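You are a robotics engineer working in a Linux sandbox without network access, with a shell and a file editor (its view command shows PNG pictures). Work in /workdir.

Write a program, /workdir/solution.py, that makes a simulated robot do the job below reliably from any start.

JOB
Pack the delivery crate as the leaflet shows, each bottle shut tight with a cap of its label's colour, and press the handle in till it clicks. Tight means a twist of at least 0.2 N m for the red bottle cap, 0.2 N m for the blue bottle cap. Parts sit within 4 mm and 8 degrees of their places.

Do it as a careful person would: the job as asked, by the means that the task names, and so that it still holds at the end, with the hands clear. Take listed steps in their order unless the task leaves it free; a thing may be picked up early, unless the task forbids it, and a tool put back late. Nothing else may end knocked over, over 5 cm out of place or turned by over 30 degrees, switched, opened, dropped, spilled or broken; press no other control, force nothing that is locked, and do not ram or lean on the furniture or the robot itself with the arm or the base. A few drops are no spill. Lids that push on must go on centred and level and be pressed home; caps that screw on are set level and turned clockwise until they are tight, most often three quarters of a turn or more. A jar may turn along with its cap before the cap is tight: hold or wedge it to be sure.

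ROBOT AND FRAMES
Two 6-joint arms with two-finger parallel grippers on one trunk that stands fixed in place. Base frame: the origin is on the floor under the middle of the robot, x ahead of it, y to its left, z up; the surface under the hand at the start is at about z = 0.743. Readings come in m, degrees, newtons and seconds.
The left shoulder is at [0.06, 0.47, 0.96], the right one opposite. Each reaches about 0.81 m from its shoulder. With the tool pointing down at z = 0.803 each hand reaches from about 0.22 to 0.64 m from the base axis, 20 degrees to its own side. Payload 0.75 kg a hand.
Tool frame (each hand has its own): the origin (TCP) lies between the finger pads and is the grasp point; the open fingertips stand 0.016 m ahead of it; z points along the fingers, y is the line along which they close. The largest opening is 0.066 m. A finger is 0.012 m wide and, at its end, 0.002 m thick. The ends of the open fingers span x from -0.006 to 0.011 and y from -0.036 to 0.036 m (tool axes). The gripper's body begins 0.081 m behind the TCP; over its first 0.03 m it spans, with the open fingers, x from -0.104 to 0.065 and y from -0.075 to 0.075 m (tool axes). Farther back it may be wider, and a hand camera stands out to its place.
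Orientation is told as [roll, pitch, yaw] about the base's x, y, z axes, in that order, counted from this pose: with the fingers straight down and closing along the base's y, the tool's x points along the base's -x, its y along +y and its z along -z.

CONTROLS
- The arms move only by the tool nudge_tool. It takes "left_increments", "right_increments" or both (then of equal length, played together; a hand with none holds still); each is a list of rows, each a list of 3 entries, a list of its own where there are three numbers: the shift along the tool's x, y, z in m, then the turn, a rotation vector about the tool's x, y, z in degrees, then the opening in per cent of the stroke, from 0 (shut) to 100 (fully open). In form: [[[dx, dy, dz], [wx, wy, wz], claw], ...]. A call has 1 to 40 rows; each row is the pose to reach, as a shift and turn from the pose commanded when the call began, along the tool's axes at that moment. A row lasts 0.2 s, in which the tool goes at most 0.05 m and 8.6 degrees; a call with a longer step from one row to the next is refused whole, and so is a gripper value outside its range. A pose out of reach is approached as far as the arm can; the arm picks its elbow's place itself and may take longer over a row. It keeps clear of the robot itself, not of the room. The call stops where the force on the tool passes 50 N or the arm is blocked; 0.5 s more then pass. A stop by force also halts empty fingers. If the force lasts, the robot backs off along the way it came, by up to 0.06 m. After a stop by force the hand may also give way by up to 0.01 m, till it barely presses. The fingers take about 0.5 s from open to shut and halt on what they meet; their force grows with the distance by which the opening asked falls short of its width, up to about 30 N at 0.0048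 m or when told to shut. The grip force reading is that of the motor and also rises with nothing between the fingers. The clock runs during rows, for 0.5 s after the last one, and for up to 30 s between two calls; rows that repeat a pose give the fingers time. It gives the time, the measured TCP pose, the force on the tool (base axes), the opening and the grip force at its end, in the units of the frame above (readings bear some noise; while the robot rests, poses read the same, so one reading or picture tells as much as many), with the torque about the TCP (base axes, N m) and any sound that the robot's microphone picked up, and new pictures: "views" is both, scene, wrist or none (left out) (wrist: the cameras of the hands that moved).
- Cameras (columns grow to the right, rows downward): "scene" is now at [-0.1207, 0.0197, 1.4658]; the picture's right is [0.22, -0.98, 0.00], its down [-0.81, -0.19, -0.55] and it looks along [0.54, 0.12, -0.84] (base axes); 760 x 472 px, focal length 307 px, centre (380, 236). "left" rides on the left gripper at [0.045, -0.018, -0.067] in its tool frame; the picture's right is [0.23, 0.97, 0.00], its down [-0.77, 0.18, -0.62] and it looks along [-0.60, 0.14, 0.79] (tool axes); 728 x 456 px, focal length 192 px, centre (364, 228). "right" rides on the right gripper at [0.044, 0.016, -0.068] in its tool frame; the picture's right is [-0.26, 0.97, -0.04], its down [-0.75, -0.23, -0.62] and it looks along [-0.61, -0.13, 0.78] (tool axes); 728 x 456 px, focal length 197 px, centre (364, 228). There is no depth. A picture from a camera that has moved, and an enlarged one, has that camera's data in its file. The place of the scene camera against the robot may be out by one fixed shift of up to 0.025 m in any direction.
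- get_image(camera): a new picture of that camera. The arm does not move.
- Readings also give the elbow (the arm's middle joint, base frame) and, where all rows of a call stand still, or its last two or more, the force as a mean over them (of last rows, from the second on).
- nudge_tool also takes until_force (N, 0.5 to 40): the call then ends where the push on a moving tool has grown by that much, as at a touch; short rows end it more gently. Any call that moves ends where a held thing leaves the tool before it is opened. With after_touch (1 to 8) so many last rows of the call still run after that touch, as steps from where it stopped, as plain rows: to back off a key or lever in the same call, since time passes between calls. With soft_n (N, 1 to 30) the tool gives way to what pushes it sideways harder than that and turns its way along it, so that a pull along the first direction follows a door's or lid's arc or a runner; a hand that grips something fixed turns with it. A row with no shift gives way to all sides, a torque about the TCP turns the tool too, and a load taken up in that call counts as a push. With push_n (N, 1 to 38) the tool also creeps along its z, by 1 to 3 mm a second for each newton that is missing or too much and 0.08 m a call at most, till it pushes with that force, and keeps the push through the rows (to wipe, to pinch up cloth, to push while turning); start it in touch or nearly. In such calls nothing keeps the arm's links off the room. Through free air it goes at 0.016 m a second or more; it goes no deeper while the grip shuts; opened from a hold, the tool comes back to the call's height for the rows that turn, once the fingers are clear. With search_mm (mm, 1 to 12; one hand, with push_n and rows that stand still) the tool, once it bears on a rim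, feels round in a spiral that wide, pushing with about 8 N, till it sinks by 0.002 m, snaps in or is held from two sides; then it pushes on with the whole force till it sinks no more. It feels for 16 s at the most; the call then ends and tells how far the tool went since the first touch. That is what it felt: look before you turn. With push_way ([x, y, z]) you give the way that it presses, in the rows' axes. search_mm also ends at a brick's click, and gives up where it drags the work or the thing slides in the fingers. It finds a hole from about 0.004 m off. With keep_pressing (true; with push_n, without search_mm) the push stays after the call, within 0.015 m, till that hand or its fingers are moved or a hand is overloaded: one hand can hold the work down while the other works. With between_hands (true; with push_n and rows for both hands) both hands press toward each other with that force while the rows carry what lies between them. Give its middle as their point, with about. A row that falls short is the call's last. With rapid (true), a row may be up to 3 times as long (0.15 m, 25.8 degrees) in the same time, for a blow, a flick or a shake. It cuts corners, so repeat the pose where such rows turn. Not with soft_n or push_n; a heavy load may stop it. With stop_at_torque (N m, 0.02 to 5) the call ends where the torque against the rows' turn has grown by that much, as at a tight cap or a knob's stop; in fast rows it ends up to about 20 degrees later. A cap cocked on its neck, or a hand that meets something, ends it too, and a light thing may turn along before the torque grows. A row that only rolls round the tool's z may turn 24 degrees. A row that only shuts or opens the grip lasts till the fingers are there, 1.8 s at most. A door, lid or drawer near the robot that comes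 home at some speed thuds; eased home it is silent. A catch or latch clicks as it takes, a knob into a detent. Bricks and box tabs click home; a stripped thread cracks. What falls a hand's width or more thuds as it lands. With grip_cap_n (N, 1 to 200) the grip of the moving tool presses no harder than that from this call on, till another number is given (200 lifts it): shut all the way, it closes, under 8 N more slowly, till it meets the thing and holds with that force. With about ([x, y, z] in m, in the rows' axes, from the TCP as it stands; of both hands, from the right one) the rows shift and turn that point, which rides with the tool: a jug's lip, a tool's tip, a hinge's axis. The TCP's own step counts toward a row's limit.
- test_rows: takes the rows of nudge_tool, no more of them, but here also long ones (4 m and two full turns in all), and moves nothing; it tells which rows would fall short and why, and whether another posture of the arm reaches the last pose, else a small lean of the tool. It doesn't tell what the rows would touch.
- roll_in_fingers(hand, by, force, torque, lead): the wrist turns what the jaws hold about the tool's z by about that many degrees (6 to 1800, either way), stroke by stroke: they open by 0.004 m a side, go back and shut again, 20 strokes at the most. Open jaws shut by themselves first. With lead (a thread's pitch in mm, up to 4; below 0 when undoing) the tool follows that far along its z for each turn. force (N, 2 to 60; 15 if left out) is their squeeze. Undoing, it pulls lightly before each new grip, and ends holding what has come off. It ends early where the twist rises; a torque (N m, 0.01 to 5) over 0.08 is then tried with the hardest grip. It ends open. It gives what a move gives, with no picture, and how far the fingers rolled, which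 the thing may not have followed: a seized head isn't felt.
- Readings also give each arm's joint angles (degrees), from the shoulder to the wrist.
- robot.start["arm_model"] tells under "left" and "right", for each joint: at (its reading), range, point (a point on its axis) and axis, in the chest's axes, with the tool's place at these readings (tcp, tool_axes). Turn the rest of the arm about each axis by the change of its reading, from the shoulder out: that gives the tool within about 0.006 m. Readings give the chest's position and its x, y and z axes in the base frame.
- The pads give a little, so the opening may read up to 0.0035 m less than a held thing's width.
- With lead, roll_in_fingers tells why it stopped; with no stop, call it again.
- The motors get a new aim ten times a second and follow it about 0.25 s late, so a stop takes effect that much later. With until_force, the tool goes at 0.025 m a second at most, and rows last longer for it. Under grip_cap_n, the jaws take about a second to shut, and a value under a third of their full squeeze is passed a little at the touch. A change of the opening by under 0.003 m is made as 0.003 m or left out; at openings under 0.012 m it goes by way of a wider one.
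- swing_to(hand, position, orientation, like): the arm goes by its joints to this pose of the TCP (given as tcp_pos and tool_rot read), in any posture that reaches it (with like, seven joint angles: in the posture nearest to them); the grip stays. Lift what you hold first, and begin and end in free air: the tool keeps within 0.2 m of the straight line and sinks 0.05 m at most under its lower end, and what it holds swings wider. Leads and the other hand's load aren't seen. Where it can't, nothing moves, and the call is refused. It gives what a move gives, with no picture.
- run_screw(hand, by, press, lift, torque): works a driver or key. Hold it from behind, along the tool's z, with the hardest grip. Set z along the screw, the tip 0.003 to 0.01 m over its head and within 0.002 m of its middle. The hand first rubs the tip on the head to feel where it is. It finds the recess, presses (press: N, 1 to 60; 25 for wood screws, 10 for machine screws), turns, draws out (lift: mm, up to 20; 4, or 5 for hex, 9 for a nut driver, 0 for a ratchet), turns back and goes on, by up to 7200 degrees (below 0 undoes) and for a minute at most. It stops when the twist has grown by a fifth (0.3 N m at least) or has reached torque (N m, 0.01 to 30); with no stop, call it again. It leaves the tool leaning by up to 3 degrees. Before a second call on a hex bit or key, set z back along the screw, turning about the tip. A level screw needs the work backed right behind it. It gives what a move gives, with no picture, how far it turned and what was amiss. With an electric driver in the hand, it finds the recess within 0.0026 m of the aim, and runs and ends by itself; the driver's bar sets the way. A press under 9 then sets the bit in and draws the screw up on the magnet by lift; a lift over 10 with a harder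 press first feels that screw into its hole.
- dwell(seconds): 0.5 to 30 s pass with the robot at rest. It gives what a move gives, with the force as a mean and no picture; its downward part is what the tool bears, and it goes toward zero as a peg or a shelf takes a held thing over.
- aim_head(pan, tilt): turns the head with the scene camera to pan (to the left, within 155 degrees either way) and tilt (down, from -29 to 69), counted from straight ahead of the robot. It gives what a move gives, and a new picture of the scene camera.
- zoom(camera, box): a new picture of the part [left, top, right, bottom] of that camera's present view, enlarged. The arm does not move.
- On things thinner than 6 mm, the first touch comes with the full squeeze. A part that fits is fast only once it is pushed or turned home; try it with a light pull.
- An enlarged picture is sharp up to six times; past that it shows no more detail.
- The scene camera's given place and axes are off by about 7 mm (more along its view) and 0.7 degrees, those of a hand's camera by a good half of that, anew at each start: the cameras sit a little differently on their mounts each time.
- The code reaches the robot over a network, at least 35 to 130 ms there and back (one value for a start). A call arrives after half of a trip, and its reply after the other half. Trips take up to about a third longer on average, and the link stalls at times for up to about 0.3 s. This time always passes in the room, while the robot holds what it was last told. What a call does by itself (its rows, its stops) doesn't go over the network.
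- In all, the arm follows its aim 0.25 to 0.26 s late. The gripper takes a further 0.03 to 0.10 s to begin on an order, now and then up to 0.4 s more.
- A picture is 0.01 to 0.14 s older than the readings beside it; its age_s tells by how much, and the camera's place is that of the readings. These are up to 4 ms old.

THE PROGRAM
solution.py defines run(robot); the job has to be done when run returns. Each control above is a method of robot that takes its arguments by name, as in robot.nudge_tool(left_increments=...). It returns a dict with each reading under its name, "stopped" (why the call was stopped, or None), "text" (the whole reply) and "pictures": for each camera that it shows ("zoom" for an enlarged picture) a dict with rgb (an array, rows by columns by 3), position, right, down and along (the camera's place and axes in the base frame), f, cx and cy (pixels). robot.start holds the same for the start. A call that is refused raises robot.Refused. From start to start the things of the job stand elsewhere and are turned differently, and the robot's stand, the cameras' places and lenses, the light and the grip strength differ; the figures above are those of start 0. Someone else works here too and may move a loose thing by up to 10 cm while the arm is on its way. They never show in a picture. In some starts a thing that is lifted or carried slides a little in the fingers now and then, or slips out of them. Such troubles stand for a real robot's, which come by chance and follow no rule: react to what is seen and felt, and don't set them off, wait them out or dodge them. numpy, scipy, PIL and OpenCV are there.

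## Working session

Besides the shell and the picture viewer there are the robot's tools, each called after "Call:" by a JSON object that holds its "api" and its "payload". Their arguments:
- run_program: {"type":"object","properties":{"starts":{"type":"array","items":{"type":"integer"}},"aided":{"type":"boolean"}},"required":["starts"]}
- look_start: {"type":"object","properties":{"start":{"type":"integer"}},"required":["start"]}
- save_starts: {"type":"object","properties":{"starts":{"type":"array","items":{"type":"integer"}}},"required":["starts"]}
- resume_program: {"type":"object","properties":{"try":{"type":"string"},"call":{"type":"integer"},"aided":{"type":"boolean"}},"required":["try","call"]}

Start 0 reads:
time: 0.0
left_tcp_pos: [0.3287, 0.3013, 1.0925]
left_tool_rot: [0.6, 1.0, -0.1]
left_ft_force: [0.5, 0.2, -0.5]
left_moment: [0.04, 0.08, 0.01]
left_grip_width: 0.0661
left_grasp_force: 0.0
left_joint angles: [32.1, -7.0, 0.0, 91.8, 0.0, 96.4, 31.9]
left_elbow: [0.0791, 0.458, 1.265]
right_tcp_pos: [0.2871, 0.0039, 1.0464]
right_tool_rot: [-1.3, 0.7, 0.5]
right_ft_force: [0.0, -0.2, -0.6]
right_moment: [-0.03, 0.01, 0.0]
right_grip_width: 0.0661
right_grasp_force: 0.0
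right_joint angles: [64.4, 44.6, 0.0, 23.0, 0.1, 113.9, 63.9]
right_elbow: [0.1701, -0.2419, 1.1319]
chest position: [-0.0001, -0.0001, 0.96]
chest axes: [[1.0, 0.0, 0.0], [0.0, 1.0, 0.0], [0.0, 0.0, 1.0]]
head pan, tilt: [12.8, 56.7]
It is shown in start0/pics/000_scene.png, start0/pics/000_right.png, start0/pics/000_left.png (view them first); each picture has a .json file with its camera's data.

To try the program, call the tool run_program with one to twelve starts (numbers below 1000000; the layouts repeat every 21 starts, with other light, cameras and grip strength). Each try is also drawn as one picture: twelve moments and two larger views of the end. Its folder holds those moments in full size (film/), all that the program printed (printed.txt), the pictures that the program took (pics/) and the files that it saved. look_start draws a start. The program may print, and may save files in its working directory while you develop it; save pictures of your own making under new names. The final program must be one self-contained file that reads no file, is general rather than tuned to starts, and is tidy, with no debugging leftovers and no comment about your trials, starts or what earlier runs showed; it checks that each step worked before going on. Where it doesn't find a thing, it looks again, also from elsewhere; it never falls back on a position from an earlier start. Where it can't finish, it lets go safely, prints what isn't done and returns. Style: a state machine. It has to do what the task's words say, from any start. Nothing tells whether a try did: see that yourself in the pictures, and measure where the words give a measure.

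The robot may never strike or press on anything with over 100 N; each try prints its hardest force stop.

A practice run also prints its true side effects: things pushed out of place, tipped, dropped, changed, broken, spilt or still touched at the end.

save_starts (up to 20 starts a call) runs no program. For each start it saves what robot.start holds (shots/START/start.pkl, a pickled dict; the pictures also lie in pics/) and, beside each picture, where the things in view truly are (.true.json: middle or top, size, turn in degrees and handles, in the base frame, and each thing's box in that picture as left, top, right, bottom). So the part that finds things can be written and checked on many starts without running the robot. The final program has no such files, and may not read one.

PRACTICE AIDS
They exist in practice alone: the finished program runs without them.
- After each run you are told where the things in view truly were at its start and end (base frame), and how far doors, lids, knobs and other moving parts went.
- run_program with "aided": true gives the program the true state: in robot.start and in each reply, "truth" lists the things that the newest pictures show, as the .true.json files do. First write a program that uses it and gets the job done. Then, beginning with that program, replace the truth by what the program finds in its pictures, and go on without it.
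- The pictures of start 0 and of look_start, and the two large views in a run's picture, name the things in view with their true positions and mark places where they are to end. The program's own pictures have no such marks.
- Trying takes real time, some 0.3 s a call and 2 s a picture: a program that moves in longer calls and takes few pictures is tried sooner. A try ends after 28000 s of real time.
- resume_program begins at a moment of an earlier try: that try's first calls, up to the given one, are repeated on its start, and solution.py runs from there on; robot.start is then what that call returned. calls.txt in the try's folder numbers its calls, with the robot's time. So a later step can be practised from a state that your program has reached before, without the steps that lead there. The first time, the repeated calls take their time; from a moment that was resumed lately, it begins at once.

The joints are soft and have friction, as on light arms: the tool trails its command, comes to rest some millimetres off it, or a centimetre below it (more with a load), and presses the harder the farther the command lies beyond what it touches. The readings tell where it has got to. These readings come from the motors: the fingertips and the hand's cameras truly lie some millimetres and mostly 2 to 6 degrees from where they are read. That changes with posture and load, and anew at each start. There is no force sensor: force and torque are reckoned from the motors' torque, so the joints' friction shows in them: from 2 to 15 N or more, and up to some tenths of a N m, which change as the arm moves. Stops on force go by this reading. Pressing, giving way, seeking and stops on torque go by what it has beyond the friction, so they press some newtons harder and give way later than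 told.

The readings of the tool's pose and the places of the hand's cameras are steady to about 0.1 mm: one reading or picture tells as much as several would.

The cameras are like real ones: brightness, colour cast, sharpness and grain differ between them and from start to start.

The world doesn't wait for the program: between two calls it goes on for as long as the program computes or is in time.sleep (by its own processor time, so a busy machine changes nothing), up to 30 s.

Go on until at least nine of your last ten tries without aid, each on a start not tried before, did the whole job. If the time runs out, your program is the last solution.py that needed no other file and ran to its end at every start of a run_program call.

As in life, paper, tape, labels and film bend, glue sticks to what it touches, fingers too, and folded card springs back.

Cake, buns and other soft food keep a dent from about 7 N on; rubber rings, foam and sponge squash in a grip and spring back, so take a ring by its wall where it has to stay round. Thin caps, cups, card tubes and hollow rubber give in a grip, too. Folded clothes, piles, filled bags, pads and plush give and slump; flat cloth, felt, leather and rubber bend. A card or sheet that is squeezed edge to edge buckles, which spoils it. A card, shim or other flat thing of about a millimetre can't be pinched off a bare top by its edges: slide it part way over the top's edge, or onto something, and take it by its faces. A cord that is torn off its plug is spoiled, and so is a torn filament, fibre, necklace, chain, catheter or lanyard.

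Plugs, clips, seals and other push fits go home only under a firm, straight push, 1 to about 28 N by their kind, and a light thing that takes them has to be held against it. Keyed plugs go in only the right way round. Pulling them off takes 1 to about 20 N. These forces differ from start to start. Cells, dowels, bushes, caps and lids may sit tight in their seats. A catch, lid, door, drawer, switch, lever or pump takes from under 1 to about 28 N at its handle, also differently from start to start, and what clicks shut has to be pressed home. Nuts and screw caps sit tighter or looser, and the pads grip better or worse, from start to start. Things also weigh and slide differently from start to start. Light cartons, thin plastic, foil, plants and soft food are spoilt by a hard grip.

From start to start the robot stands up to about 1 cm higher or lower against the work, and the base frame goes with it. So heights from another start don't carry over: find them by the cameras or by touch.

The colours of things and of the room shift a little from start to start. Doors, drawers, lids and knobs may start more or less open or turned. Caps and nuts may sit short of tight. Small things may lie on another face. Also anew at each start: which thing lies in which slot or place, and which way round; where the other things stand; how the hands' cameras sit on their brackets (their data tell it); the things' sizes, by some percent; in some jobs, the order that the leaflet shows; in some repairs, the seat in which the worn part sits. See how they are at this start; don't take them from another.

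```bash
cd /workdir; ls -laR . | head -50; for f in start0/pics/*.json; do echo $f; cat $f; echo; done; nproc; free -g; python3 -c "import sys, cv2, numpy, scipy; print(sys.version, cv2.__version__, numpy.__version__, scipy.__version__)"
```

```text
.:
total 16
drwxr-xr-x  4 agent agent 4096 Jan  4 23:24 .
drwxr-xr-x 22 root  root  4096 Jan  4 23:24 ..
drwxr-xr-x  2 agent agent 4096 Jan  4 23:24 pics
drwxr-xr-x  3 agent agent 4096 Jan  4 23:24 start0

./pics:
total 8
drwxr-xr-x 2 agent agent 4096 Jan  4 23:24 .
drwxr-xr-x 4 agent agent 4096 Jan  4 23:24 ..

./start0:
total 12
drwxr-xr-x 3 agent agent 4096 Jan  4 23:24 .
drwxr-xr-x 4 agent agent 4096 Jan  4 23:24 ..
drwxr-xr-x 2 agent agent 4096 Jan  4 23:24 pics

./start0/pics:
total 1528
drwxr-xr-x 2 agent agent   4096 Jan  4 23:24 .
drwxr-xr-x 3 agent agent   4096 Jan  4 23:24 ..
-rw-r--r-- 1 agent agent    198 Jan  1  1970 000_left.json
-rw-r--r-- 1 agent agent 522686 Jan  1  1970 000_left.png
-rw-r--r-- 1 agent agent    198 Jan  1  1970 000_right.json
-rw-r--r-- 1 agent agent 443095 Jan  1  1970 000_right.png
-rw-r--r-- 1 agent agent    197 Jan  1  1970 000_scene.json
-rw-r--r-- 1 agent agent 569735 Jan  1  1970 000_scene.png
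start0/pics/000_left.json
{"position": [0.2839, 0.2827, 1.1613], "right": [-0.2271, 0.9738, 0.0092], "down": [0.7768, 0.1754, 0.6048], "along": [0.5874, 0.1446, -0.7963], "f": 192.5, "cx": 364.0, "cy": 228.0, "age_s": 0.031}
start0/pics/000_right.json
{"position": [0.2425, 0.0212, 1.1142], "right": [0.2498, 0.9681, 0.0173], "down": [0.762, -0.2075, 0.6134], "along": [0.5975, -0.1401, -0.7896], "f": 197.2, "cx": 364.0, "cy": 228.0, "age_s": 0.046}
start0/pics/000_scene.json
{"position": [-0.1207, 0.0197, 1.4658], "right": [0.222, -0.9751, 0.0], "down": [-0.815, -0.1855, -0.5489], "along": [0.5352, 0.1218, -0.8359], "f": 307.0, "cx": 380.0, "cy": 236.0, "age_s": 0.028}
2
               total        used        free      shared  buff/cache   available
Mem:               3           0           3           0           0           3
Swap:              0           0           0
3.13.15 (main, Aug  5 2026, 12:25:43) [GCC 15.3.0] 4.12.0 2.3.5 1.16.1
```

View /workdir/start0/pics/000_scene.png

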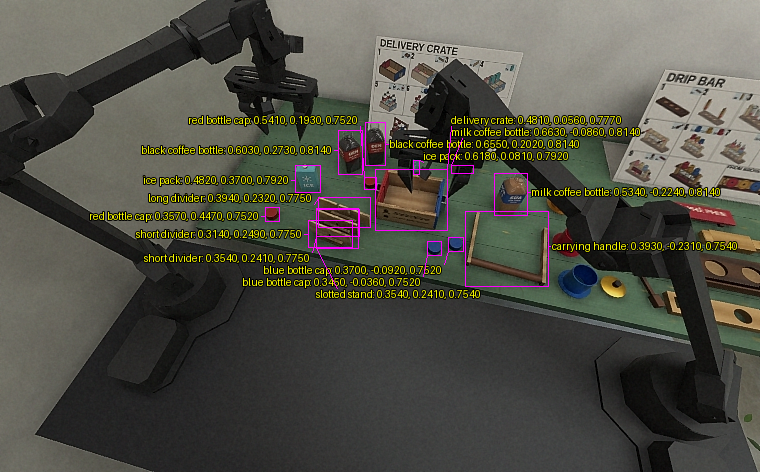

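View /workdir/start0/pics/000_right.png

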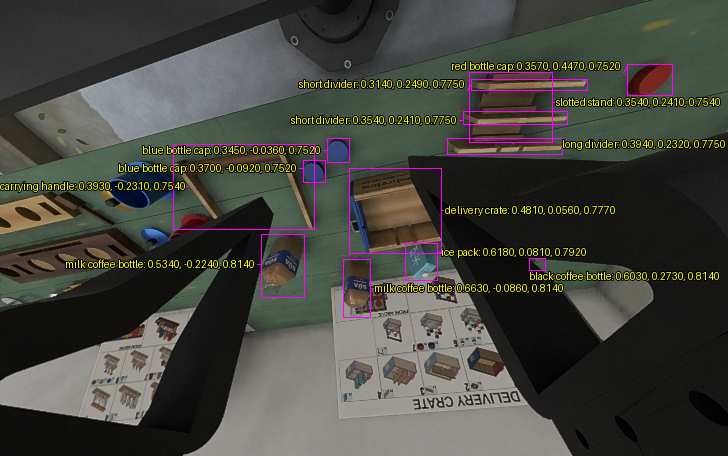

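View /workdir/start0/pics/000_left.png

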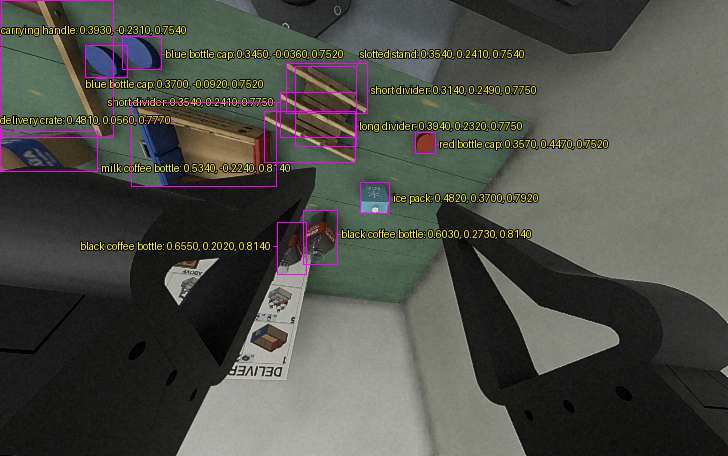

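Call:
{"api": "save_starts", "payload": {"starts": [0,1,2,3,4,5,6,7,8,9,10]}}

```text
shots/0: start.pkl, pics/000_scene.true.json, pics/000_right.true.json, pics/000_left.true.json
shots/1: start.pkl, pics/000_scene.true.json, pics/000_right.true.json, pics/000_left.true.json
shots/2: start.pkl, pics/000_scene.true.json, pics/000_right.true.json, pics/000_left.true.json
shots/3: start.pkl, pics/000_scene.true.json, pics/000_right.true.json, pics/000_left.true.json
shots/4: start.pkl, pics/000_scene.true.json, pics/000_right.true.json, pics/000_left.true.json
shots/5: start.pkl, pics/000_scene.true.json, pics/000_right.true.json, pics/000_left.true.json
shots/6: start.pkl, pics/000_scene.true.json, pics/000_right.true.json, pics/000_left.true.json
shots/7: start.pkl, pics/000_scene.true.json, pics/000_right.true.json, pics/000_left.true.json
shots/8: start.pkl, pics/000_scene.true.json, pics/000_right.true.json, pics/000_left.true.json
shots/9: start.pkl, pics/000_scene.true.json, pics/000_right.true.json, pics/000_left.true.json
shots/10: start.pkl, pics/000_scene.true.json, pics/000_right.true.json, pics/000_left.true.json
```

```bash
cd /workdir; ls -R . | head -80
```

```text
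.:
pics
shots
start0

./pics:

./shots:
0
1
10
2
3
4
5
6
7
8
9

./shots/0:
pics
start.pkl

./shots/0/pics:
000_left.json
000_left.png
000_left.true.json
000_right.json
000_right.png
000_right.true.json
000_scene.json
000_scene.png
000_scene.true.json

./shots/1:
pics
start.pkl

./shots/1/pics:
000_left.json
000_left.png
000_left.true.json
000_right.json
000_right.png
000_right.true.json
000_scene.json
000_scene.png
000_scene.true.json

./shots/10:
pics
start.pkl

./shots/10/pics:
000_left.json
000_left.png
000_left.true.json
000_right.json
000_right.png
000_right.true.json
000_scene.json
000_scene.png
000_scene.true.json

./shots/2:
pics
start.pkl

./shots/2/pics:
000_left.json
000_left.png
000_left.true.json
000_right.json
000_right.png
000_right.true.json
000_scene.json
000_scene.png
000_scene.true.json
```

Call:
{"api": "save_starts", "payload": {"starts": [11,12,13,14,15,16,17,18,19,20]}}

```text
shots/11: start.pkl, pics/000_scene.true.json, pics/000_right.true.json, pics/000_left.true.json
shots/12: start.pkl, pics/000_scene.true.json, pics/000_right.true.json, pics/000_left.true.json
shots/13: start.pkl, pics/000_scene.true.json, pics/000_right.true.json, pics/000_left.true.json
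shots/14: start.pkl, pics/000_scene.true.json, pics/000_right.true.json, pics/000_left.true.json
shots/15: start.pkl, pics/000_scene.true.json, pics/000_right.true.json, pics/000_left.true.json
shots/16: start.pkl, pics/000_scene.true.json, pics/000_right.true.json, pics/000_left.true.json
shots/17: start.pkl, pics/000_scene.true.json, pics/000_right.true.json, pics/000_left.true.json
shots/18: start.pkl, pics/000_scene.true.json, pics/000_right.true.json, pics/000_left.true.json
shots/19: start.pkl, pics/000_scene.true.json, pics/000_right.true.json, pics/000_left.true.json
shots/20: start.pkl, pics/000_scene.true.json, pics/000_right.true.json, pics/000_left.true.json
```

```bash
cd /workdir; cat shots/0/pics/000_scene.true.json; echo; python3 -c "
import pickle
d=pickle.load(open('shots/0/start.pkl','rb'))
for k,v in d.items():
    if k=='pictures':
        for c,p in v.items(): print(c,{a:(b if a!='rgb' else b.shape) for a,b in p.items()})
    else: print(k,repr(v))
"
```

```text
{"time_s": 0.0, "things": [{"name": "long divider", "centre": [0.394, 0.232, 0.775], "size": [0.162, 0.006, 0.051], "yaw": -102.0, "tilt": 0, "foot_top_z": [0.749, 0.801], "box": [318, 197, 370, 227]}, {"name": "short divider", "centre": [0.354, 0.241, 0.775], "size": [0.127, 0.006, 0.051], "yaw": 78.0, "tilt": 180, "foot_top_z": [0.749, 0.801], "box": [316, 209, 359, 236]}, {"name": "ice pack", "centre": [0.482, 0.37, 0.792], "size": [0.026, 0.055, 0.098], "yaw": -169.0, "tilt": 0, "foot_top_z": [0.743, 0.842], "box": [295, 165, 320, 192]}, {"name": "short divider", "centre": [0.314, 0.249, 0.775], "size": [0.127, 0.006, 0.051], "yaw": -102.0, "tilt": 180, "foot_top_z": [0.749, 0.801], "box": [308, 220, 352, 247]}, {"name": "ice pack", "centre": [0.618, 0.081, 0.792], "size": [0.026, 0.055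, 0.098], "yaw": -132.0, "tilt": 0, "foot_top_z": [0.743, 0.842], "box": [413, 160, 419, 174]}, {"name": "black coffee bottle", "centre": [0.655, 0.202, 0.814], "size": [0.055, 0.055, 0.141], "yaw": -157.0, "tilt": 0, "foot_top_z": [0.743, 0.885], "box": [365, 122, 385, 165]}, {"name": "black coffee bottle", "centre": [0.603, 0.273, 0.814], "size": [0.055, 0.055, 0.141], "yaw": -136.0, "tilt": 0, "foot_top_z": [0.743, 0.885], "box": [338, 130, 362, 174]}, {"name": "milk coffee bottle", "centre": [0.663, -0.086, 0.814], "size": [0.055, 0.055, 0.141], "yaw": 57.0, "tilt": 0, "foot_top_z": [0.743, 0.885], "box": [451, 165, 473, 173]}, {"name": "milk coffee bottle", "centre": [0.534, -0.224, 0.814], "size": [0.055, 0.055, 0.141], "yaw": 103.0, "tilt": 0, "foot_top_z": [0.743, 0.885], "box": [494, 173, 527, 215]}, {"name": "red bottle cap", "centre": [0.541, 0.193, 0.752], "size": [0.036, 0.036, 0.017], "yaw": -50.0, "tilt": 0, "foot_top_z": [0.743, 0.761], "box": [364, 177, 376, 189]}, {"name": "red bottle cap", "centre": [0.357, 0.447, 0.752], "size": [0.036, 0.036, 0.017], "yaw": -148.0, "tilt": 0, "foot_top_z": [0.743, 0.761], "box": [265, 207, 279, 221]}, {"name": "blue bottle cap", "centre": [0.37, -0.092, 0.752], "size": [0.036, 0.036, 0.017], "yaw": -2.0, "tilt": 0, "foot_top_z": [0.743, 0.761], "box": [448, 237, 463, 251]}, {"name": "blue bottle cap", "centre": [0.345, -0.036, 0.752], "size": [0.036, 0.036, 0.017], "yaw": -106.0, "tilt": 0, "foot_top_z": [0.743, 0.761], "box": [427, 241, 441, 255]}, {"name": "carrying handle", "centre": [0.393, -0.231, 0.754], "size": [0.197, 0.02, 0.179], "yaw": -95.0, "tilt": 90, "foot_top_z": [0.743, 0.764], "box": [465, 211, 548, 286]}, {"name": "delivery crate", "centre": [0.481, 0.056, 0.777], "size": [0.207, 0.143, 0.068], "yaw":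 -91.0, "tilt": 0, "foot_top_z": [0.743, 0.811], "box": [375, 169, 447, 230]}, {"name": "slotted stand", "centre": [0.354, 0.241, 0.754], "size": [0.082, 0.106, 0.02], "yaw": -102.0, "tilt": 0, "foot_top_z": [0.743, 0.764], "box": [316, 208, 358, 248]}]}
stopped None
text 'time: 0.0\nleft_tcp_pos: [0.3287, 0.3013, 1.0925]\nleft_tool_rot: [0.6, 1.0, -0.1]\nleft_ft_force: [0.5, 0.2, -0.5]\nleft_moment: [0.04, 0.08, 0.01]\nleft_grip_width: 0.0661\nleft_grasp_force: 0.0\nleft_joint angles: [32.1, -7.0, 0.0, 91.8, 0.0, 96.4, 31.9]\nleft_elbow: [0.0791, 0.458, 1.265]\nright_tcp_pos: [0.2871, 0.0039, 1.0464]\nright_tool_rot: [-1.3, 0.7, 0.5]\nright_ft_force: [0.0, -0.2, -0.6]\nright_moment: [-0.03, 0.01, 0.0]\nright_grip_width: 0.0661\nright_grasp_force: 0.0\nright_joint angles: [64.4, 44.6, 0.0, 23.0, 0.1, 113.9, 63.9]\nright_elbow: [0.1701, -0.2419, 1.1319]\nchest position: [-0.0001, -0.0001, 0.96]\nchest axes: [[1.0, 0.0, 0.0], [0.0, 1.0, 0.0], [0.0, 0.0, 1.0]]\nhead pan, tilt: [12.8, 56.7]'
time 0.0
left_tcp_pos [0.3287, 0.3013, 1.0925]
left_tool_rot [0.6, 1.0, -0.1]
left_ft_force [0.5, 0.2, -0.5]
left_moment [0.04, 0.08, 0.01]
left_grip_width 0.0661
left_grasp_force 0.0
left_joint angles [32.1, -7.0, 0.0, 91.8, 0.0, 96.4, 31.9]
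left_elbow [0.0791, 0.458, 1.265]
right_tcp_pos [0.2871, 0.0039, 1.0464]
right_tool_rot [-1.3, 0.7, 0.5]
right_ft_force [0.0, -0.2, -0.6]
right_moment [-0.03, 0.01, 0.0]
right_grip_width 0.0661
right_grasp_force 0.0
right_joint angles [64.4, 44.6, 0.0, 23.0, 0.1, 113.9, 63.9]
right_elbow [0.1701, -0.2419, 1.1319]
chest position [-0.0001, -0.0001, 0.96]
chest axes [[1.0, 0.0, 0.0], [0.0, 1.0, 0.0], [0.0, 0.0, 1.0]]
head pan, tilt [12.8, 56.7]
scene {'position': array([-0.1207,  0.0197,  1.4658]), 'right': array([ 0.222 , -0.9751,  0.    ]), 'down': array([-0.815 , -0.1855, -0.5489]), 'along': array([ 0.5352,  0.1218, -0.8359]), 'f': 307.0, 'cx': 380.0, 'cy': 236.0, 'age_s': 0.028, 'rgb': (472, 760, 3)}
right {'position': array([0.2425, 0.0212, 1.1142]), 'right': array([0.2498, 0.9681, 0.0173]), 'down': array([ 0.762 , -0.2075,  0.6134]), 'along': array([ 0.5975, -0.1401, -0.7896]), 'f': 197.2, 'cx': 364.0, 'cy': 228.0, 'age_s': 0.046, 'rgb': (456, 728, 3)}
left {'position': array([0.2839, 0.2827, 1.1613]), 'right': array([-0.2271,  0.9738,  0.0092]), 'down': array([0.7768, 0.1754, 0.6048]), 'along': array([ 0.5874,  0.1446, -0.7963]), 'f': 192.5, 'cx': 364.0, 'cy': 228.0, 'age_s': 0.031, 'rgb': (456, 728, 3)}
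arm_model {'left': {'at': [32.13, -6.96, 0.0, 91.77, 0.01, 96.39, 31.93], 'range': [[-175.0, 175.0], [-104.0, 70.0], [0.0, 0.0], [2.0, 178.0], [-175.0, 175.0], [-105.0, 126.0], [-175.0, 175.0]], 'point': [[0.06, 0.47, -0.048], [0.06, 0.47, 0.0], [0.06, 0.47, 0.0], [0.0793, 0.4579, 0.305], [0.2479, 0.352, 0.3231], [0.3323, 0.299, 0.3322], [0.3304, 0.3002, 0.2275]], 'axis': [[0.0, 0.0, -1.0], [0.5318, 0.8469, 0.0], [0.0, 0.0, 0.0], [0.5318, 0.8469, 0.0], [-0.8434, 0.5296, -0.0906], [0.5318, 0.8469, -0.0001], [0.0177, -0.011, 0.9998]], 'slides': [False, False, False, False, False, False, False], 'tcp': [0.3288, 0.3012, 0.1325], 'tool_axes': [[-0.9999, 0.0025, 0.0169], [0.0027, 0.9999, 0.0109], [-0.0169, 0.011, -0.9998]]}, 'right': {'at': [64.37, 44.63, 0.0, 22.96, 0.1, 113.89, 63.86], 'range': [[-175.0, 175.0], [-104.0, 70.0], [0.0, 0.0], [2.0, 178.0], [-175.0, 175.0], [-105.0, 126.0], [-175.0, 175.0]], 'point': [[0.06, -0.47, -0.0481], [0.06, -0.47, 0.0], [0.06, -0.47, 0.0], [0.1695, -0.2418, 0.1717], [0.2495, -0.0751, 0.2479], [0.2895, 0.0083, 0.286], [0.2882, 0.0059, 0.1813]], 'axis': [[0.0, 0.0, 1.0], [-0.9016, 0.4326, 0.0], [0.0, 0.0, 0.0], [-0.9016, 0.4326, 0.0], [0.3999, 0.8335, 0.3812], [-0.9019, 0.432, 0.0016], [-0.0126, -0.0226, -0.9997]], 'slides': [False, False, False, False, False, False, False], 'tcp': [0.287, 0.0038, 0.0863], 'tool_axes': [[-0.9999, -0.0085, 0.012], [-0.0088, 0.9997, -0.0225], [-0.0118, -0.0226, -0.9997]]}}
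```

```bash
cd /workdir; mkdir -p tools tmp; cat > tools/layouts.py <<'E'
import json,glob,pickle,numpy as np,cv2
ims=[]
for s in range(21):
    T={}
    for c in ['scene','left','right']:
        for t in json.load(open(f'shots/{s}/pics/000_{c}.true.json'))['things']:
            T[(t['name'],tuple(t['centre']))]=t
    d=pickle.load(open(f'shots/{s}/start.pkl','rb'))
    print('== start',s,len(T),d['left_tcp_pos'],d['right_tcp_pos'],d['head pan, tilt'],d['scene']['position'],d['scene']['f'],d['left']['f'],d['right']['f'])
    im=np.full((300,560,3),255,np.uint8)
    def P(x,y): return (int(280-y*500),int(300-(x-0.2)*500))
    for k,t in sorted(T.items()):
        if s<21: print('   ',t['name'],t['centre'],t['size'],t['yaw'],t['tilt'],t['foot_top_z'],{a:b for a,b in t.items() if a not in('name','centre','size','yaw','tilt','foot_top_z','box')} or '')
        a=np.radians(t['yaw']);sx,sy=t['size'][:2]
        if t['tilt']==90: sy=t['size'][2]
        R=np.array([[np.cos(a),-np.sin(a)],[np.sin(a),np.cos(a)]])
        pts=[P(*(np.array(t['centre'][:2])+R@np.array([i*sx/2,j*sy/2]))) for i,j in[(1,1),(1,-1),(-1,-1),(-1,1)]]
        col={'red':(0,0,255),'blu':(255,0,0),'bla':(0,0,100),'mil':(150,80,0),'ice':(200,200,0)}.get(t['name'][:3],(0,120,120))
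        cv2.polylines(im,[np.array(pts)],True,col,1)
        cv2.line(im,P(*t['centre'][:2]),P(*(np.array(t['centre'][:2])+R@np.array([sx/2,0]))),col,1)
    cv2.putText(im,str(s),(5,20),0,0.7,(0,0,0),2); cv2.rectangle(im,(0,0),(559,299),(0,0,0),1)
    ims.append(im)
cv2.imwrite('tmp/layouts.png',np.vstack([np.hstack(ims[i:i+3]) for i in range(0,21,3)]))
E
python3 tools/layouts.py > tmp/layouts.txt; head -70 tmp/layouts.txt; grep == tmp/layouts.txt
```

```text
Traceback (most recent call last):
  File "/workdir/tools/layouts.py", line 9, in <module>
    print('== start',s,len(T),d['left_tcp_pos'],d['right_tcp_pos'],d['head pan, tilt'],d['scene']['position'],d['scene']['f'],d['left']['f'],d['right']['f'])
                                                                                       ~^^^^^^^^^
KeyError: 'scene'
```

View /workdir/tmp/layouts.png

```text
The path /workdir/tmp/layouts.png does not exist. Please provide a valid path.
```

```bash
cd /workdir; sed -i "s/d\['scene'\]/d['pictures']['scene']/g; s/d\['left'\]/d['pictures']['left']/; s/d\['right'\]/d['pictures']['right']/" tools/layouts.py; python3 tools/layouts.py > tmp/layouts.txt; head -70 tmp/layouts.txt; grep == tmp/layouts.txt
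```

```text
== start 0 16 [0.3287, 0.3013, 1.0925] [0.2871, 0.0039, 1.0464] [12.8, 56.7] [-0.1207  0.0197  1.4658] 307.0 192.5 197.2
    black coffee bottle [0.603, 0.273, 0.814] [0.055, 0.055, 0.141] -136.0 0 [0.743, 0.885] 
    black coffee bottle [0.655, 0.202, 0.814] [0.055, 0.055, 0.141] -157.0 0 [0.743, 0.885] 
    blue bottle cap [0.345, -0.036, 0.752] [0.036, 0.036, 0.017] -106.0 0 [0.743, 0.761] 
    blue bottle cap [0.37, -0.092, 0.752] [0.036, 0.036, 0.017] -2.0 0 [0.743, 0.761] 
    carrying handle [0.393, -0.231, 0.754] [0.197, 0.02, 0.179] -95.0 90 [0.743, 0.764] 
    delivery crate [0.481, 0.056, 0.777] [0.207, 0.143, 0.068] -91.0 0 [0.743, 0.811] 
    ice pack [0.482, 0.37, 0.792] [0.026, 0.055, 0.098] -169.0 0 [0.743, 0.842] 
    ice pack [0.618, 0.081, 0.792] [0.026, 0.055, 0.098] -132.0 0 [0.743, 0.842] 
    long divider [0.394, 0.232, 0.775] [0.162, 0.006, 0.051] -102.0 0 [0.749, 0.801] 
    milk coffee bottle [0.534, -0.224, 0.814] [0.055, 0.055, 0.141] 103.0 0 [0.743, 0.885] 
    milk coffee bottle [0.663, -0.086, 0.814] [0.055, 0.055, 0.141] 57.0 0 [0.743, 0.885] 
    red bottle cap [0.357, 0.447, 0.752] [0.036, 0.036, 0.017] -148.0 0 [0.743, 0.761] 
    red bottle cap [0.541, 0.193, 0.752] [0.036, 0.036, 0.017] -50.0 0 [0.743, 0.761] 
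    short divider [0.314, 0.249, 0.775] [0.127, 0.006, 0.051] -102.0 180 [0.749, 0.801] 
    short divider [0.354, 0.241, 0.775] [0.127, 0.006, 0.051] 78.0 180 [0.749, 0.801] 
    slotted stand [0.354, 0.241, 0.754] [0.082, 0.106, 0.02] -102.0 0 [0.743, 0.764] 
== start 1 16 [0.4105, 0.3243, 1.0335] [0.3491, -0.0348, 0.9968] [-3.8, 47.1] [-0.1051 -0.0068  1.4818] 301.3 218.2 216.7
    black coffee bottle [0.671, 0.17, 0.818] [0.058, 0.058, 0.149] 15.0 0 [0.743, 0.893] 
    black coffee bottle [0.681, -0.125, 0.818] [0.058, 0.058, 0.149] -81.0 0 [0.743, 0.893] 
    blue bottle cap [0.289, -0.184, 0.753] [0.038, 0.038, 0.018] -21.0 0 [0.743, 0.762] 
    blue bottle cap [0.538, 0.219, 0.753] [0.038, 0.038, 0.018] 165.0 0 [0.743, 0.762] 
    carrying handle [0.425, -0.2, 0.754] [0.208, 0.022, 0.189] -89.0 90 [0.743, 0.765] 
    delivery crate [0.482, 0.066, 0.779] [0.219, 0.151, 0.071] -78.0 0 [0.743, 0.815] 
    ice pack [0.555, -0.292, 0.795] [0.028, 0.058, 0.104] 161.0 0 [0.743, 0.847] 
    ice pack [0.597, -0.172, 0.795] [0.028, 0.058, 0.104] 27.0 0 [0.743, 0.847] 
    long divider [0.448, 0.368, 0.777] [0.171, 0.006, 0.054] 105.0 0 [0.75, 0.804] 
    milk coffee bottle [0.612, 0.342, 0.818] [0.058, 0.058, 0.149] 130.0 0 [0.743, 0.893] 
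    milk coffee bottle [0.653, 0.02, 0.818] [0.058, 0.058, 0.149] 153.0 0 [0.743, 0.893] 
    red bottle cap [0.336, 0.035, 0.753] [0.038, 0.038, 0.018] 28.0 0 [0.743, 0.762] 
    red bottle cap [0.388, 0.237, 0.753] [0.038, 0.038, 0.018] 63.0 0 [0.743, 0.762] 
    short divider [0.364, 0.346, 0.777] [0.134, 0.006, 0.054] 105.0 180 [0.75, 0.804] 
    short divider [0.406, 0.357, 0.777] [0.134, 0.006, 0.054] 105.0 180 [0.75, 0.804] 
    slotted stand [0.406, 0.357, 0.754] [0.086, 0.112, 0.022] -75.0 0 [0.743, 0.765] 
== start 2 16 [0.3909, 0.3497, 1.0101] [0.349, -0.0275, 0.9644] [18.8, 50.9] [-0.1152  0.0313  1.4751] 336.2 205.9 192.0
    black coffee bottle [0.595, -0.194, 0.805] [0.051, 0.051, 0.131] 6.0 0 [0.74, 0.871] 
    black coffee bottle [0.633, -0.105, 0.805] [0.051, 0.051, 0.131] 142.0 0 [0.74, 0.871] 
    blue bottle cap [0.308, -0.097, 0.748] [0.034, 0.034, 0.016] 83.0 0 [0.74, 0.756] 
    blue bottle cap [0.585, 0.319, 0.748] [0.034, 0.034, 0.016] 152.0 0 [0.74, 0.756] 
    carrying handle [0.43, -0.118, 0.749] [0.183, 0.019, 0.166] -80.0 90 [0.74, 0.759] 
    delivery crate [0.491, 0.123, 0.771] [0.192, 0.133, 0.063] -78.0 0 [0.74, 0.802] 
    ice pack [0.544, 0.387, 0.785] [0.024, 0.051, 0.091] -99.0 0 [0.74, 0.831] 
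    ice pack [0.642, 0.066, 0.785] [0.024, 0.051, 0.091] -136.0 0 [0.74, 0.831] 
    long divider [0.355, 0.268, 0.769] [0.15, 0.006, 0.048] 87.0 0 [0.745, 0.793] 
    milk coffee bottle [0.441, 0.278, 0.805] [0.051, 0.051, 0.131] 54.0 0 [0.74, 0.871] 
    milk coffee bottle [0.604, 0.181, 0.805] [0.051, 0.051, 0.131] -160.0 0 [0.74, 0.871] 
    red bottle cap [0.302, 0.143, 0.748] [0.034, 0.034, 0.016] 77.0 0 [0.74, 0.756] 
    red bottle cap [0.615, 0.26, 0.748] [0.034, 0.034, 0.016] 143.0 0 [0.74, 0.756] 
    short divider [0.279, 0.273, 0.769] [0.118, 0.006, 0.048] 87.0 180 [0.745, 0.793] 
    short divider [0.317, 0.271, 0.769] [0.118, 0.006, 0.048] 87.0 180 [0.745, 0.793] 
    slotted stand [0.317, 0.271, 0.749] [0.076, 0.099, 0.019] -93.0 0 [0.74, 0.759] 
== start 3 16 [0.3798, 0.417, 1.0113] [0.2853, 0.0169, 0.9658] [14.7, 56.5] [-0.121   0.0226  1.4662] 348.6 200.6 207.4
    black coffee bottle [0.463, -0.052, 0.808] [0.054, 0.054, 0.137] -69.0 0 [0.74, 0.876] 
    black coffee bottle [0.615, -0.177, 0.808] [0.054, 0.054, 0.137] 80.0 0 [0.74, 0.876] 
    blue bottle cap [0.266, 0.194, 0.748] [0.035, 0.035, 0.017] -89.0 0 [0.74, 0.756] 
    blue bottle cap [0.406, 0.389, 0.748] [0.035, 0.035, 0.017] -165.0 0 [0.74, 0.756] 
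    carrying handle [0.312, -0.161, 0.75] [0.191, 0.02, 0.174] -92.0 90 [0.74, 0.759] 
    delivery crate [0.46, 0.152, 0.772] [0.201, 0.139, 0.065] -43.0 0 [0.74, 0.805] 
    ice pack [0.47, 0.313, 0.787] [0.025, 0.053, 0.095] -149.0 0 [0.74, 0.835] 
    ice pack [0.527, 0.448, 0.787] [0.025, 0.053, 0.095] 4.0 0 [0.74, 0.835] 
    long divider [0.355, 0.293, 0.77] [0.157, 0.006, 0.05] 79.0 0 [0.746, 0.795] 
    milk coffee bottle [0.309, 0.004, 0.808] [0.054, 0.054, 0.137] -90.0 0 [0.74, 0.876] 
    milk coffee bottle [0.595, 0.062, 0.808] [0.054, 0.054, 0.137] 12.0 0 [0.74, 0.876] 
    red bottle cap [0.246, -0.008, 0.748] [0.035, 0.035, 0.017] -90.0 0 [0.74, 0.756] 
    red bottle cap [0.252, 0.063, 0.748] [0.035, 0.035, 0.017] -83.0 0 [0.74, 0.756] 
    short divider [0.278, 0.309, 0.77] [0.123, 0.006, 0.05] -101.0 180 [0.746, 0.795] 
    short divider [0.316, 0.301, 0.77] [0.123, 0.006, 0.05] 79.0 180 [0.746, 0.795] 
    slotted stand [0.316, 0.301, 0.75] [0.079, 0.103, 0.02] -101.0 0 [0.74, 0.759] 
== start 4 16 [0.4195, 0.3691, 0.9947] [0.2815, -0.0629, 1.0429] [-5.8, 53.8] [-0.1146 -0.0093  1.4703] 354.0 182.9 223.2
    black coffee bottle [0.565, -0.094, 0.796] [0.052, 0.052, 0.132] -27.0 0 [0.73, 0.862] 
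== start 0 16 [0.3287, 0.3013, 1.0925] [0.2871, 0.0039, 1.0464] [12.8, 56.7] [-0.1207  0.0197  1.4658] 307.0 192.5 197.2
== start 1 16 [0.4105, 0.3243, 1.0335] [0.3491, -0.0348, 0.9968] [-3.8, 47.1] [-0.1051 -0.0068  1.4818] 301.3 218.2 216.7
== start 2 16 [0.3909, 0.3497, 1.0101] [0.349, -0.0275, 0.9644] [18.8, 50.9] [-0.1152  0.0313  1.4751] 336.2 205.9 192.0
== start 3 16 [0.3798, 0.417, 1.0113] [0.2853, 0.0169, 0.9658] [14.7, 56.5] [-0.121   0.0226  1.4662] 348.6 200.6 207.4
== start 4 16 [0.4195, 0.3691, 0.9947] [0.2815, -0.0629, 1.0429] [-5.8, 53.8] [-0.1146 -0.0093  1.4703] 354.0 182.9 223.2
== start 5 16 [0.3496, 0.2303, 1.072] [0.3463, -0.0602, 1.0276] [-9.5, 59.4] [-0.1239 -0.0139  1.4618] 373.7 216.6 217.7
== start 6 16 [0.3042, 0.3825, 1.078] [0.286, 0.0164, 0.9723] [19.0, 51.1] [-0.1155  0.0314  1.4749] 368.9 221.8 216.5
== start 7 16 [0.4049, 0.3251, 1.0666] [0.3496, -0.0227, 0.9678] [-3.9, 53.0] [-0.1132 -0.0065  1.4716] 305.4 192.8 217.2
== start 8 16 [0.3461, 0.2361, 1.0745] [0.3507, -0.0128, 0.991] [4.2, 59.3] [-0.1228  0.0062  1.4619] 283.1 219.1 212.6
== start 9 16 [0.3039, 0.1831, 1.1057] [0.2695, -0.104, 1.0864] [4.3, 49.1] [-0.1077  0.0074  1.4783] 357.3 192.5 210.4
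== start 10 16 [0.4037, 0.284, 0.9887] [0.2789, -0.0728, 1.0527] [-15.8, 56.7] [-0.1218 -0.0241  1.4658] 306.7 201.9 223.2
== start 11 16 [0.3033, 0.1824, 1.0775] [0.3469, -0.0566, 1.0032] [-3.7, 57.4] [-0.1197 -0.0056  1.4648] 331.5 223.1 206.5
== start 12 16 [0.3946, 0.452, 1.0943] [0.3504, -0.0111, 0.971] [1.4, 39.4] [-0.096   0.0028  1.4962] 321.6 215.4 182.6
== start 13 16 [0.3377, 0.2984, 1.0556] [0.2867, -0.0268, 1.0398] [19.3, 58.9] [-0.1268  0.0281  1.4624] 357.2 224.2 195.7
== start 14 16 [0.3551, 0.2194, 0.994] [0.345, -0.0691, 0.9973] [-4.7, 60.5] [-0.1248 -0.0068  1.4601] 374.9 184.9 200.1
== start 15 16 [0.4073, 0.4009, 1.0171] [0.3502, -0.02, 0.9567] [8.8, 60.3] [-0.1252  0.0127  1.4604] 287.0 183.8 200.6
== start 16 16 [0.3632, 0.3188, 1.0298] [0.3492, -0.0333, 0.9846] [23.0, 55.3] [-0.1236  0.0355  1.468 ] 327.1 208.8 209.0
== start 17 16 [0.3186, 0.1538, 1.0244] [0.3326, -0.1169, 1.0074] [-5.4, 46.7] [-0.1048 -0.0097  1.4824] 361.5 178.8 210.5
== start 18 16 [0.3676, 0.3786, 0.9914] [0.3505, -0.0309, 0.9956] [-4.0, 58.1] [-0.1209 -0.006   1.4636] 345.6 182.5 208.8
== start 19 16 [0.336, 0.1098, 1.0445] [0.3939, -0.4702, 1.0332] [0.6, 48.3] [-1.0640e-01  1.1000e-03  1.4796e+00] 337.7 214.9 223.1
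== start 20 16 [0.3422, 0.2411, 1.0729] [0.2833, -0.053, 1.0464] [1.4, 61.2] [-0.1258  0.002   1.4591] 296.6 181.0 202.0
```

View /workdir/tmp/layouts.png

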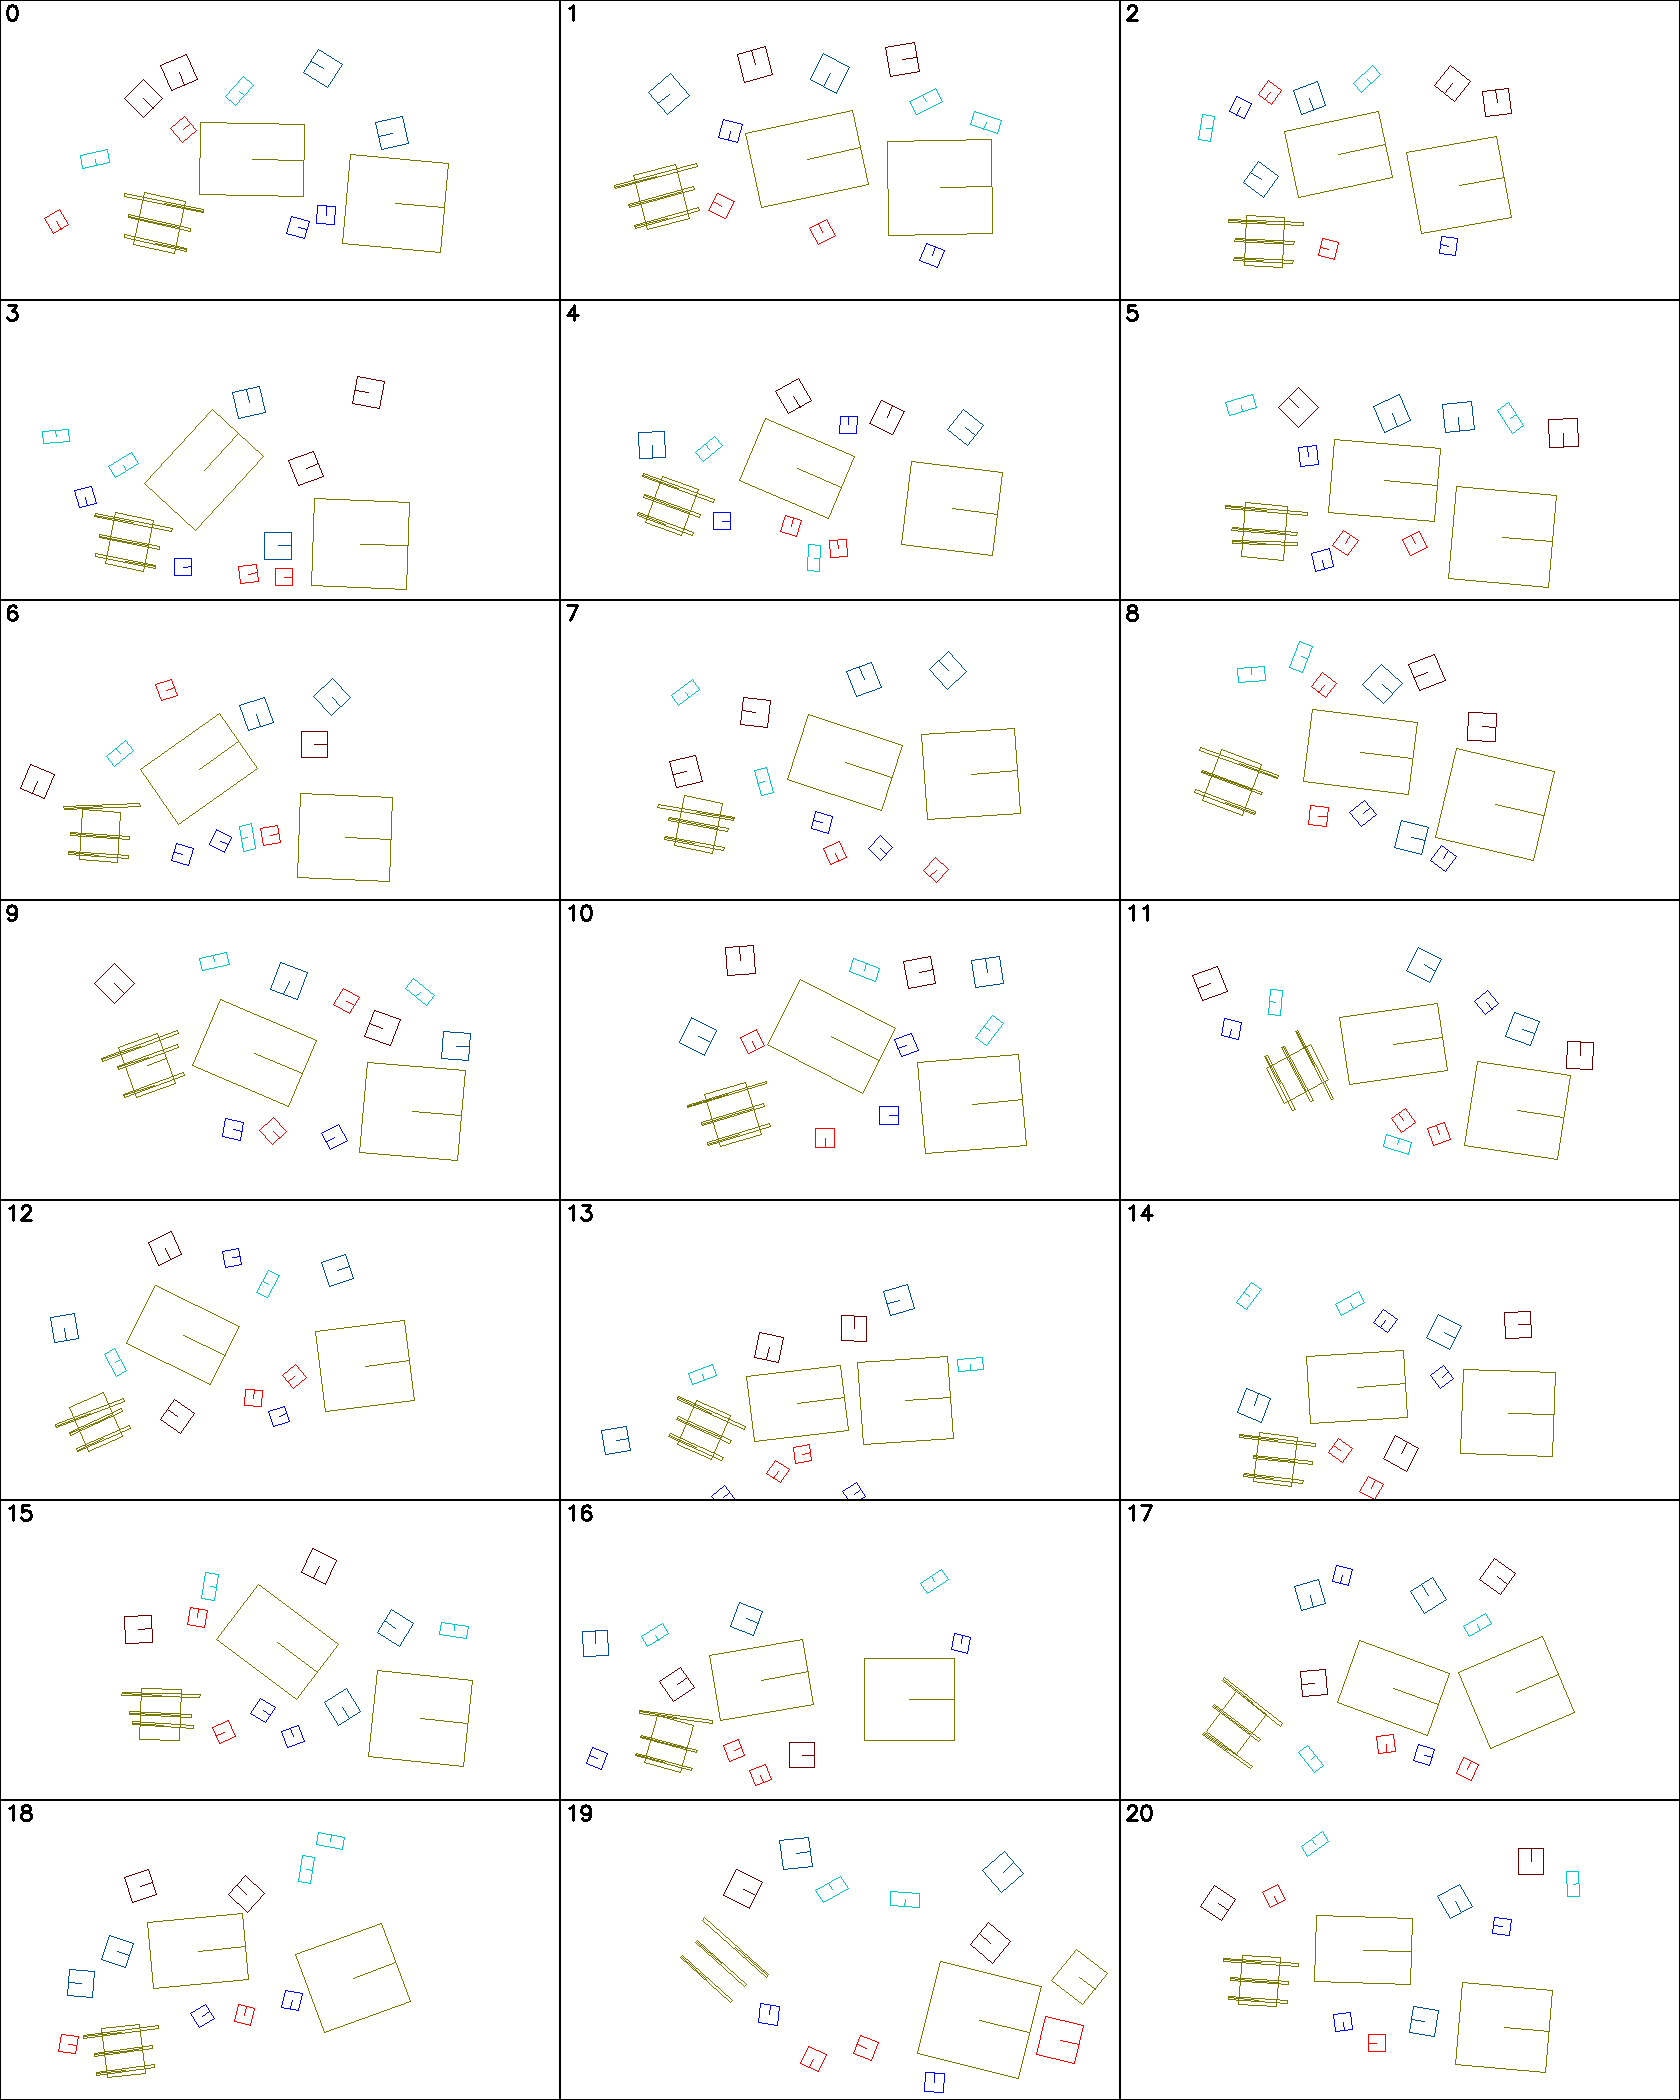

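```bash
cd /workdir; cat > solution.py <<'E'
import numpy as np
def run(robot):
    r=robot.swing_to(hand='right',position=[0.30,-0.45,1.08],orientation=[0,0,0]); print(r['text'])
    r=robot.swing_to(hand='left',position=[0.28,0.58,1.08],orientation=[0,0,0]); print(r['text'])
    r=robot.get_image(camera='scene'); print(r['text'], r.keys())
    for box in ([365,30,530,165],[370,30,450,100],[440,40,530,110],[365,80,450,160],[435,90,525,165],[365,160,460,240],[300,190,380,255],[455,200,560,295],[325,115,400,195],[480,165,540,220],[415,228,475,265],[280,155,340,200]):
        r=robot.zoom(camera='scene',box=box); print(r['text']); print({k:(v if k!='rgb' else v.shape) for k,v in r['pictures']['zoom'].items()})
    print([a for a in dir(robot) if not a.startswith('_')])
E
```

```text
(no output)
```

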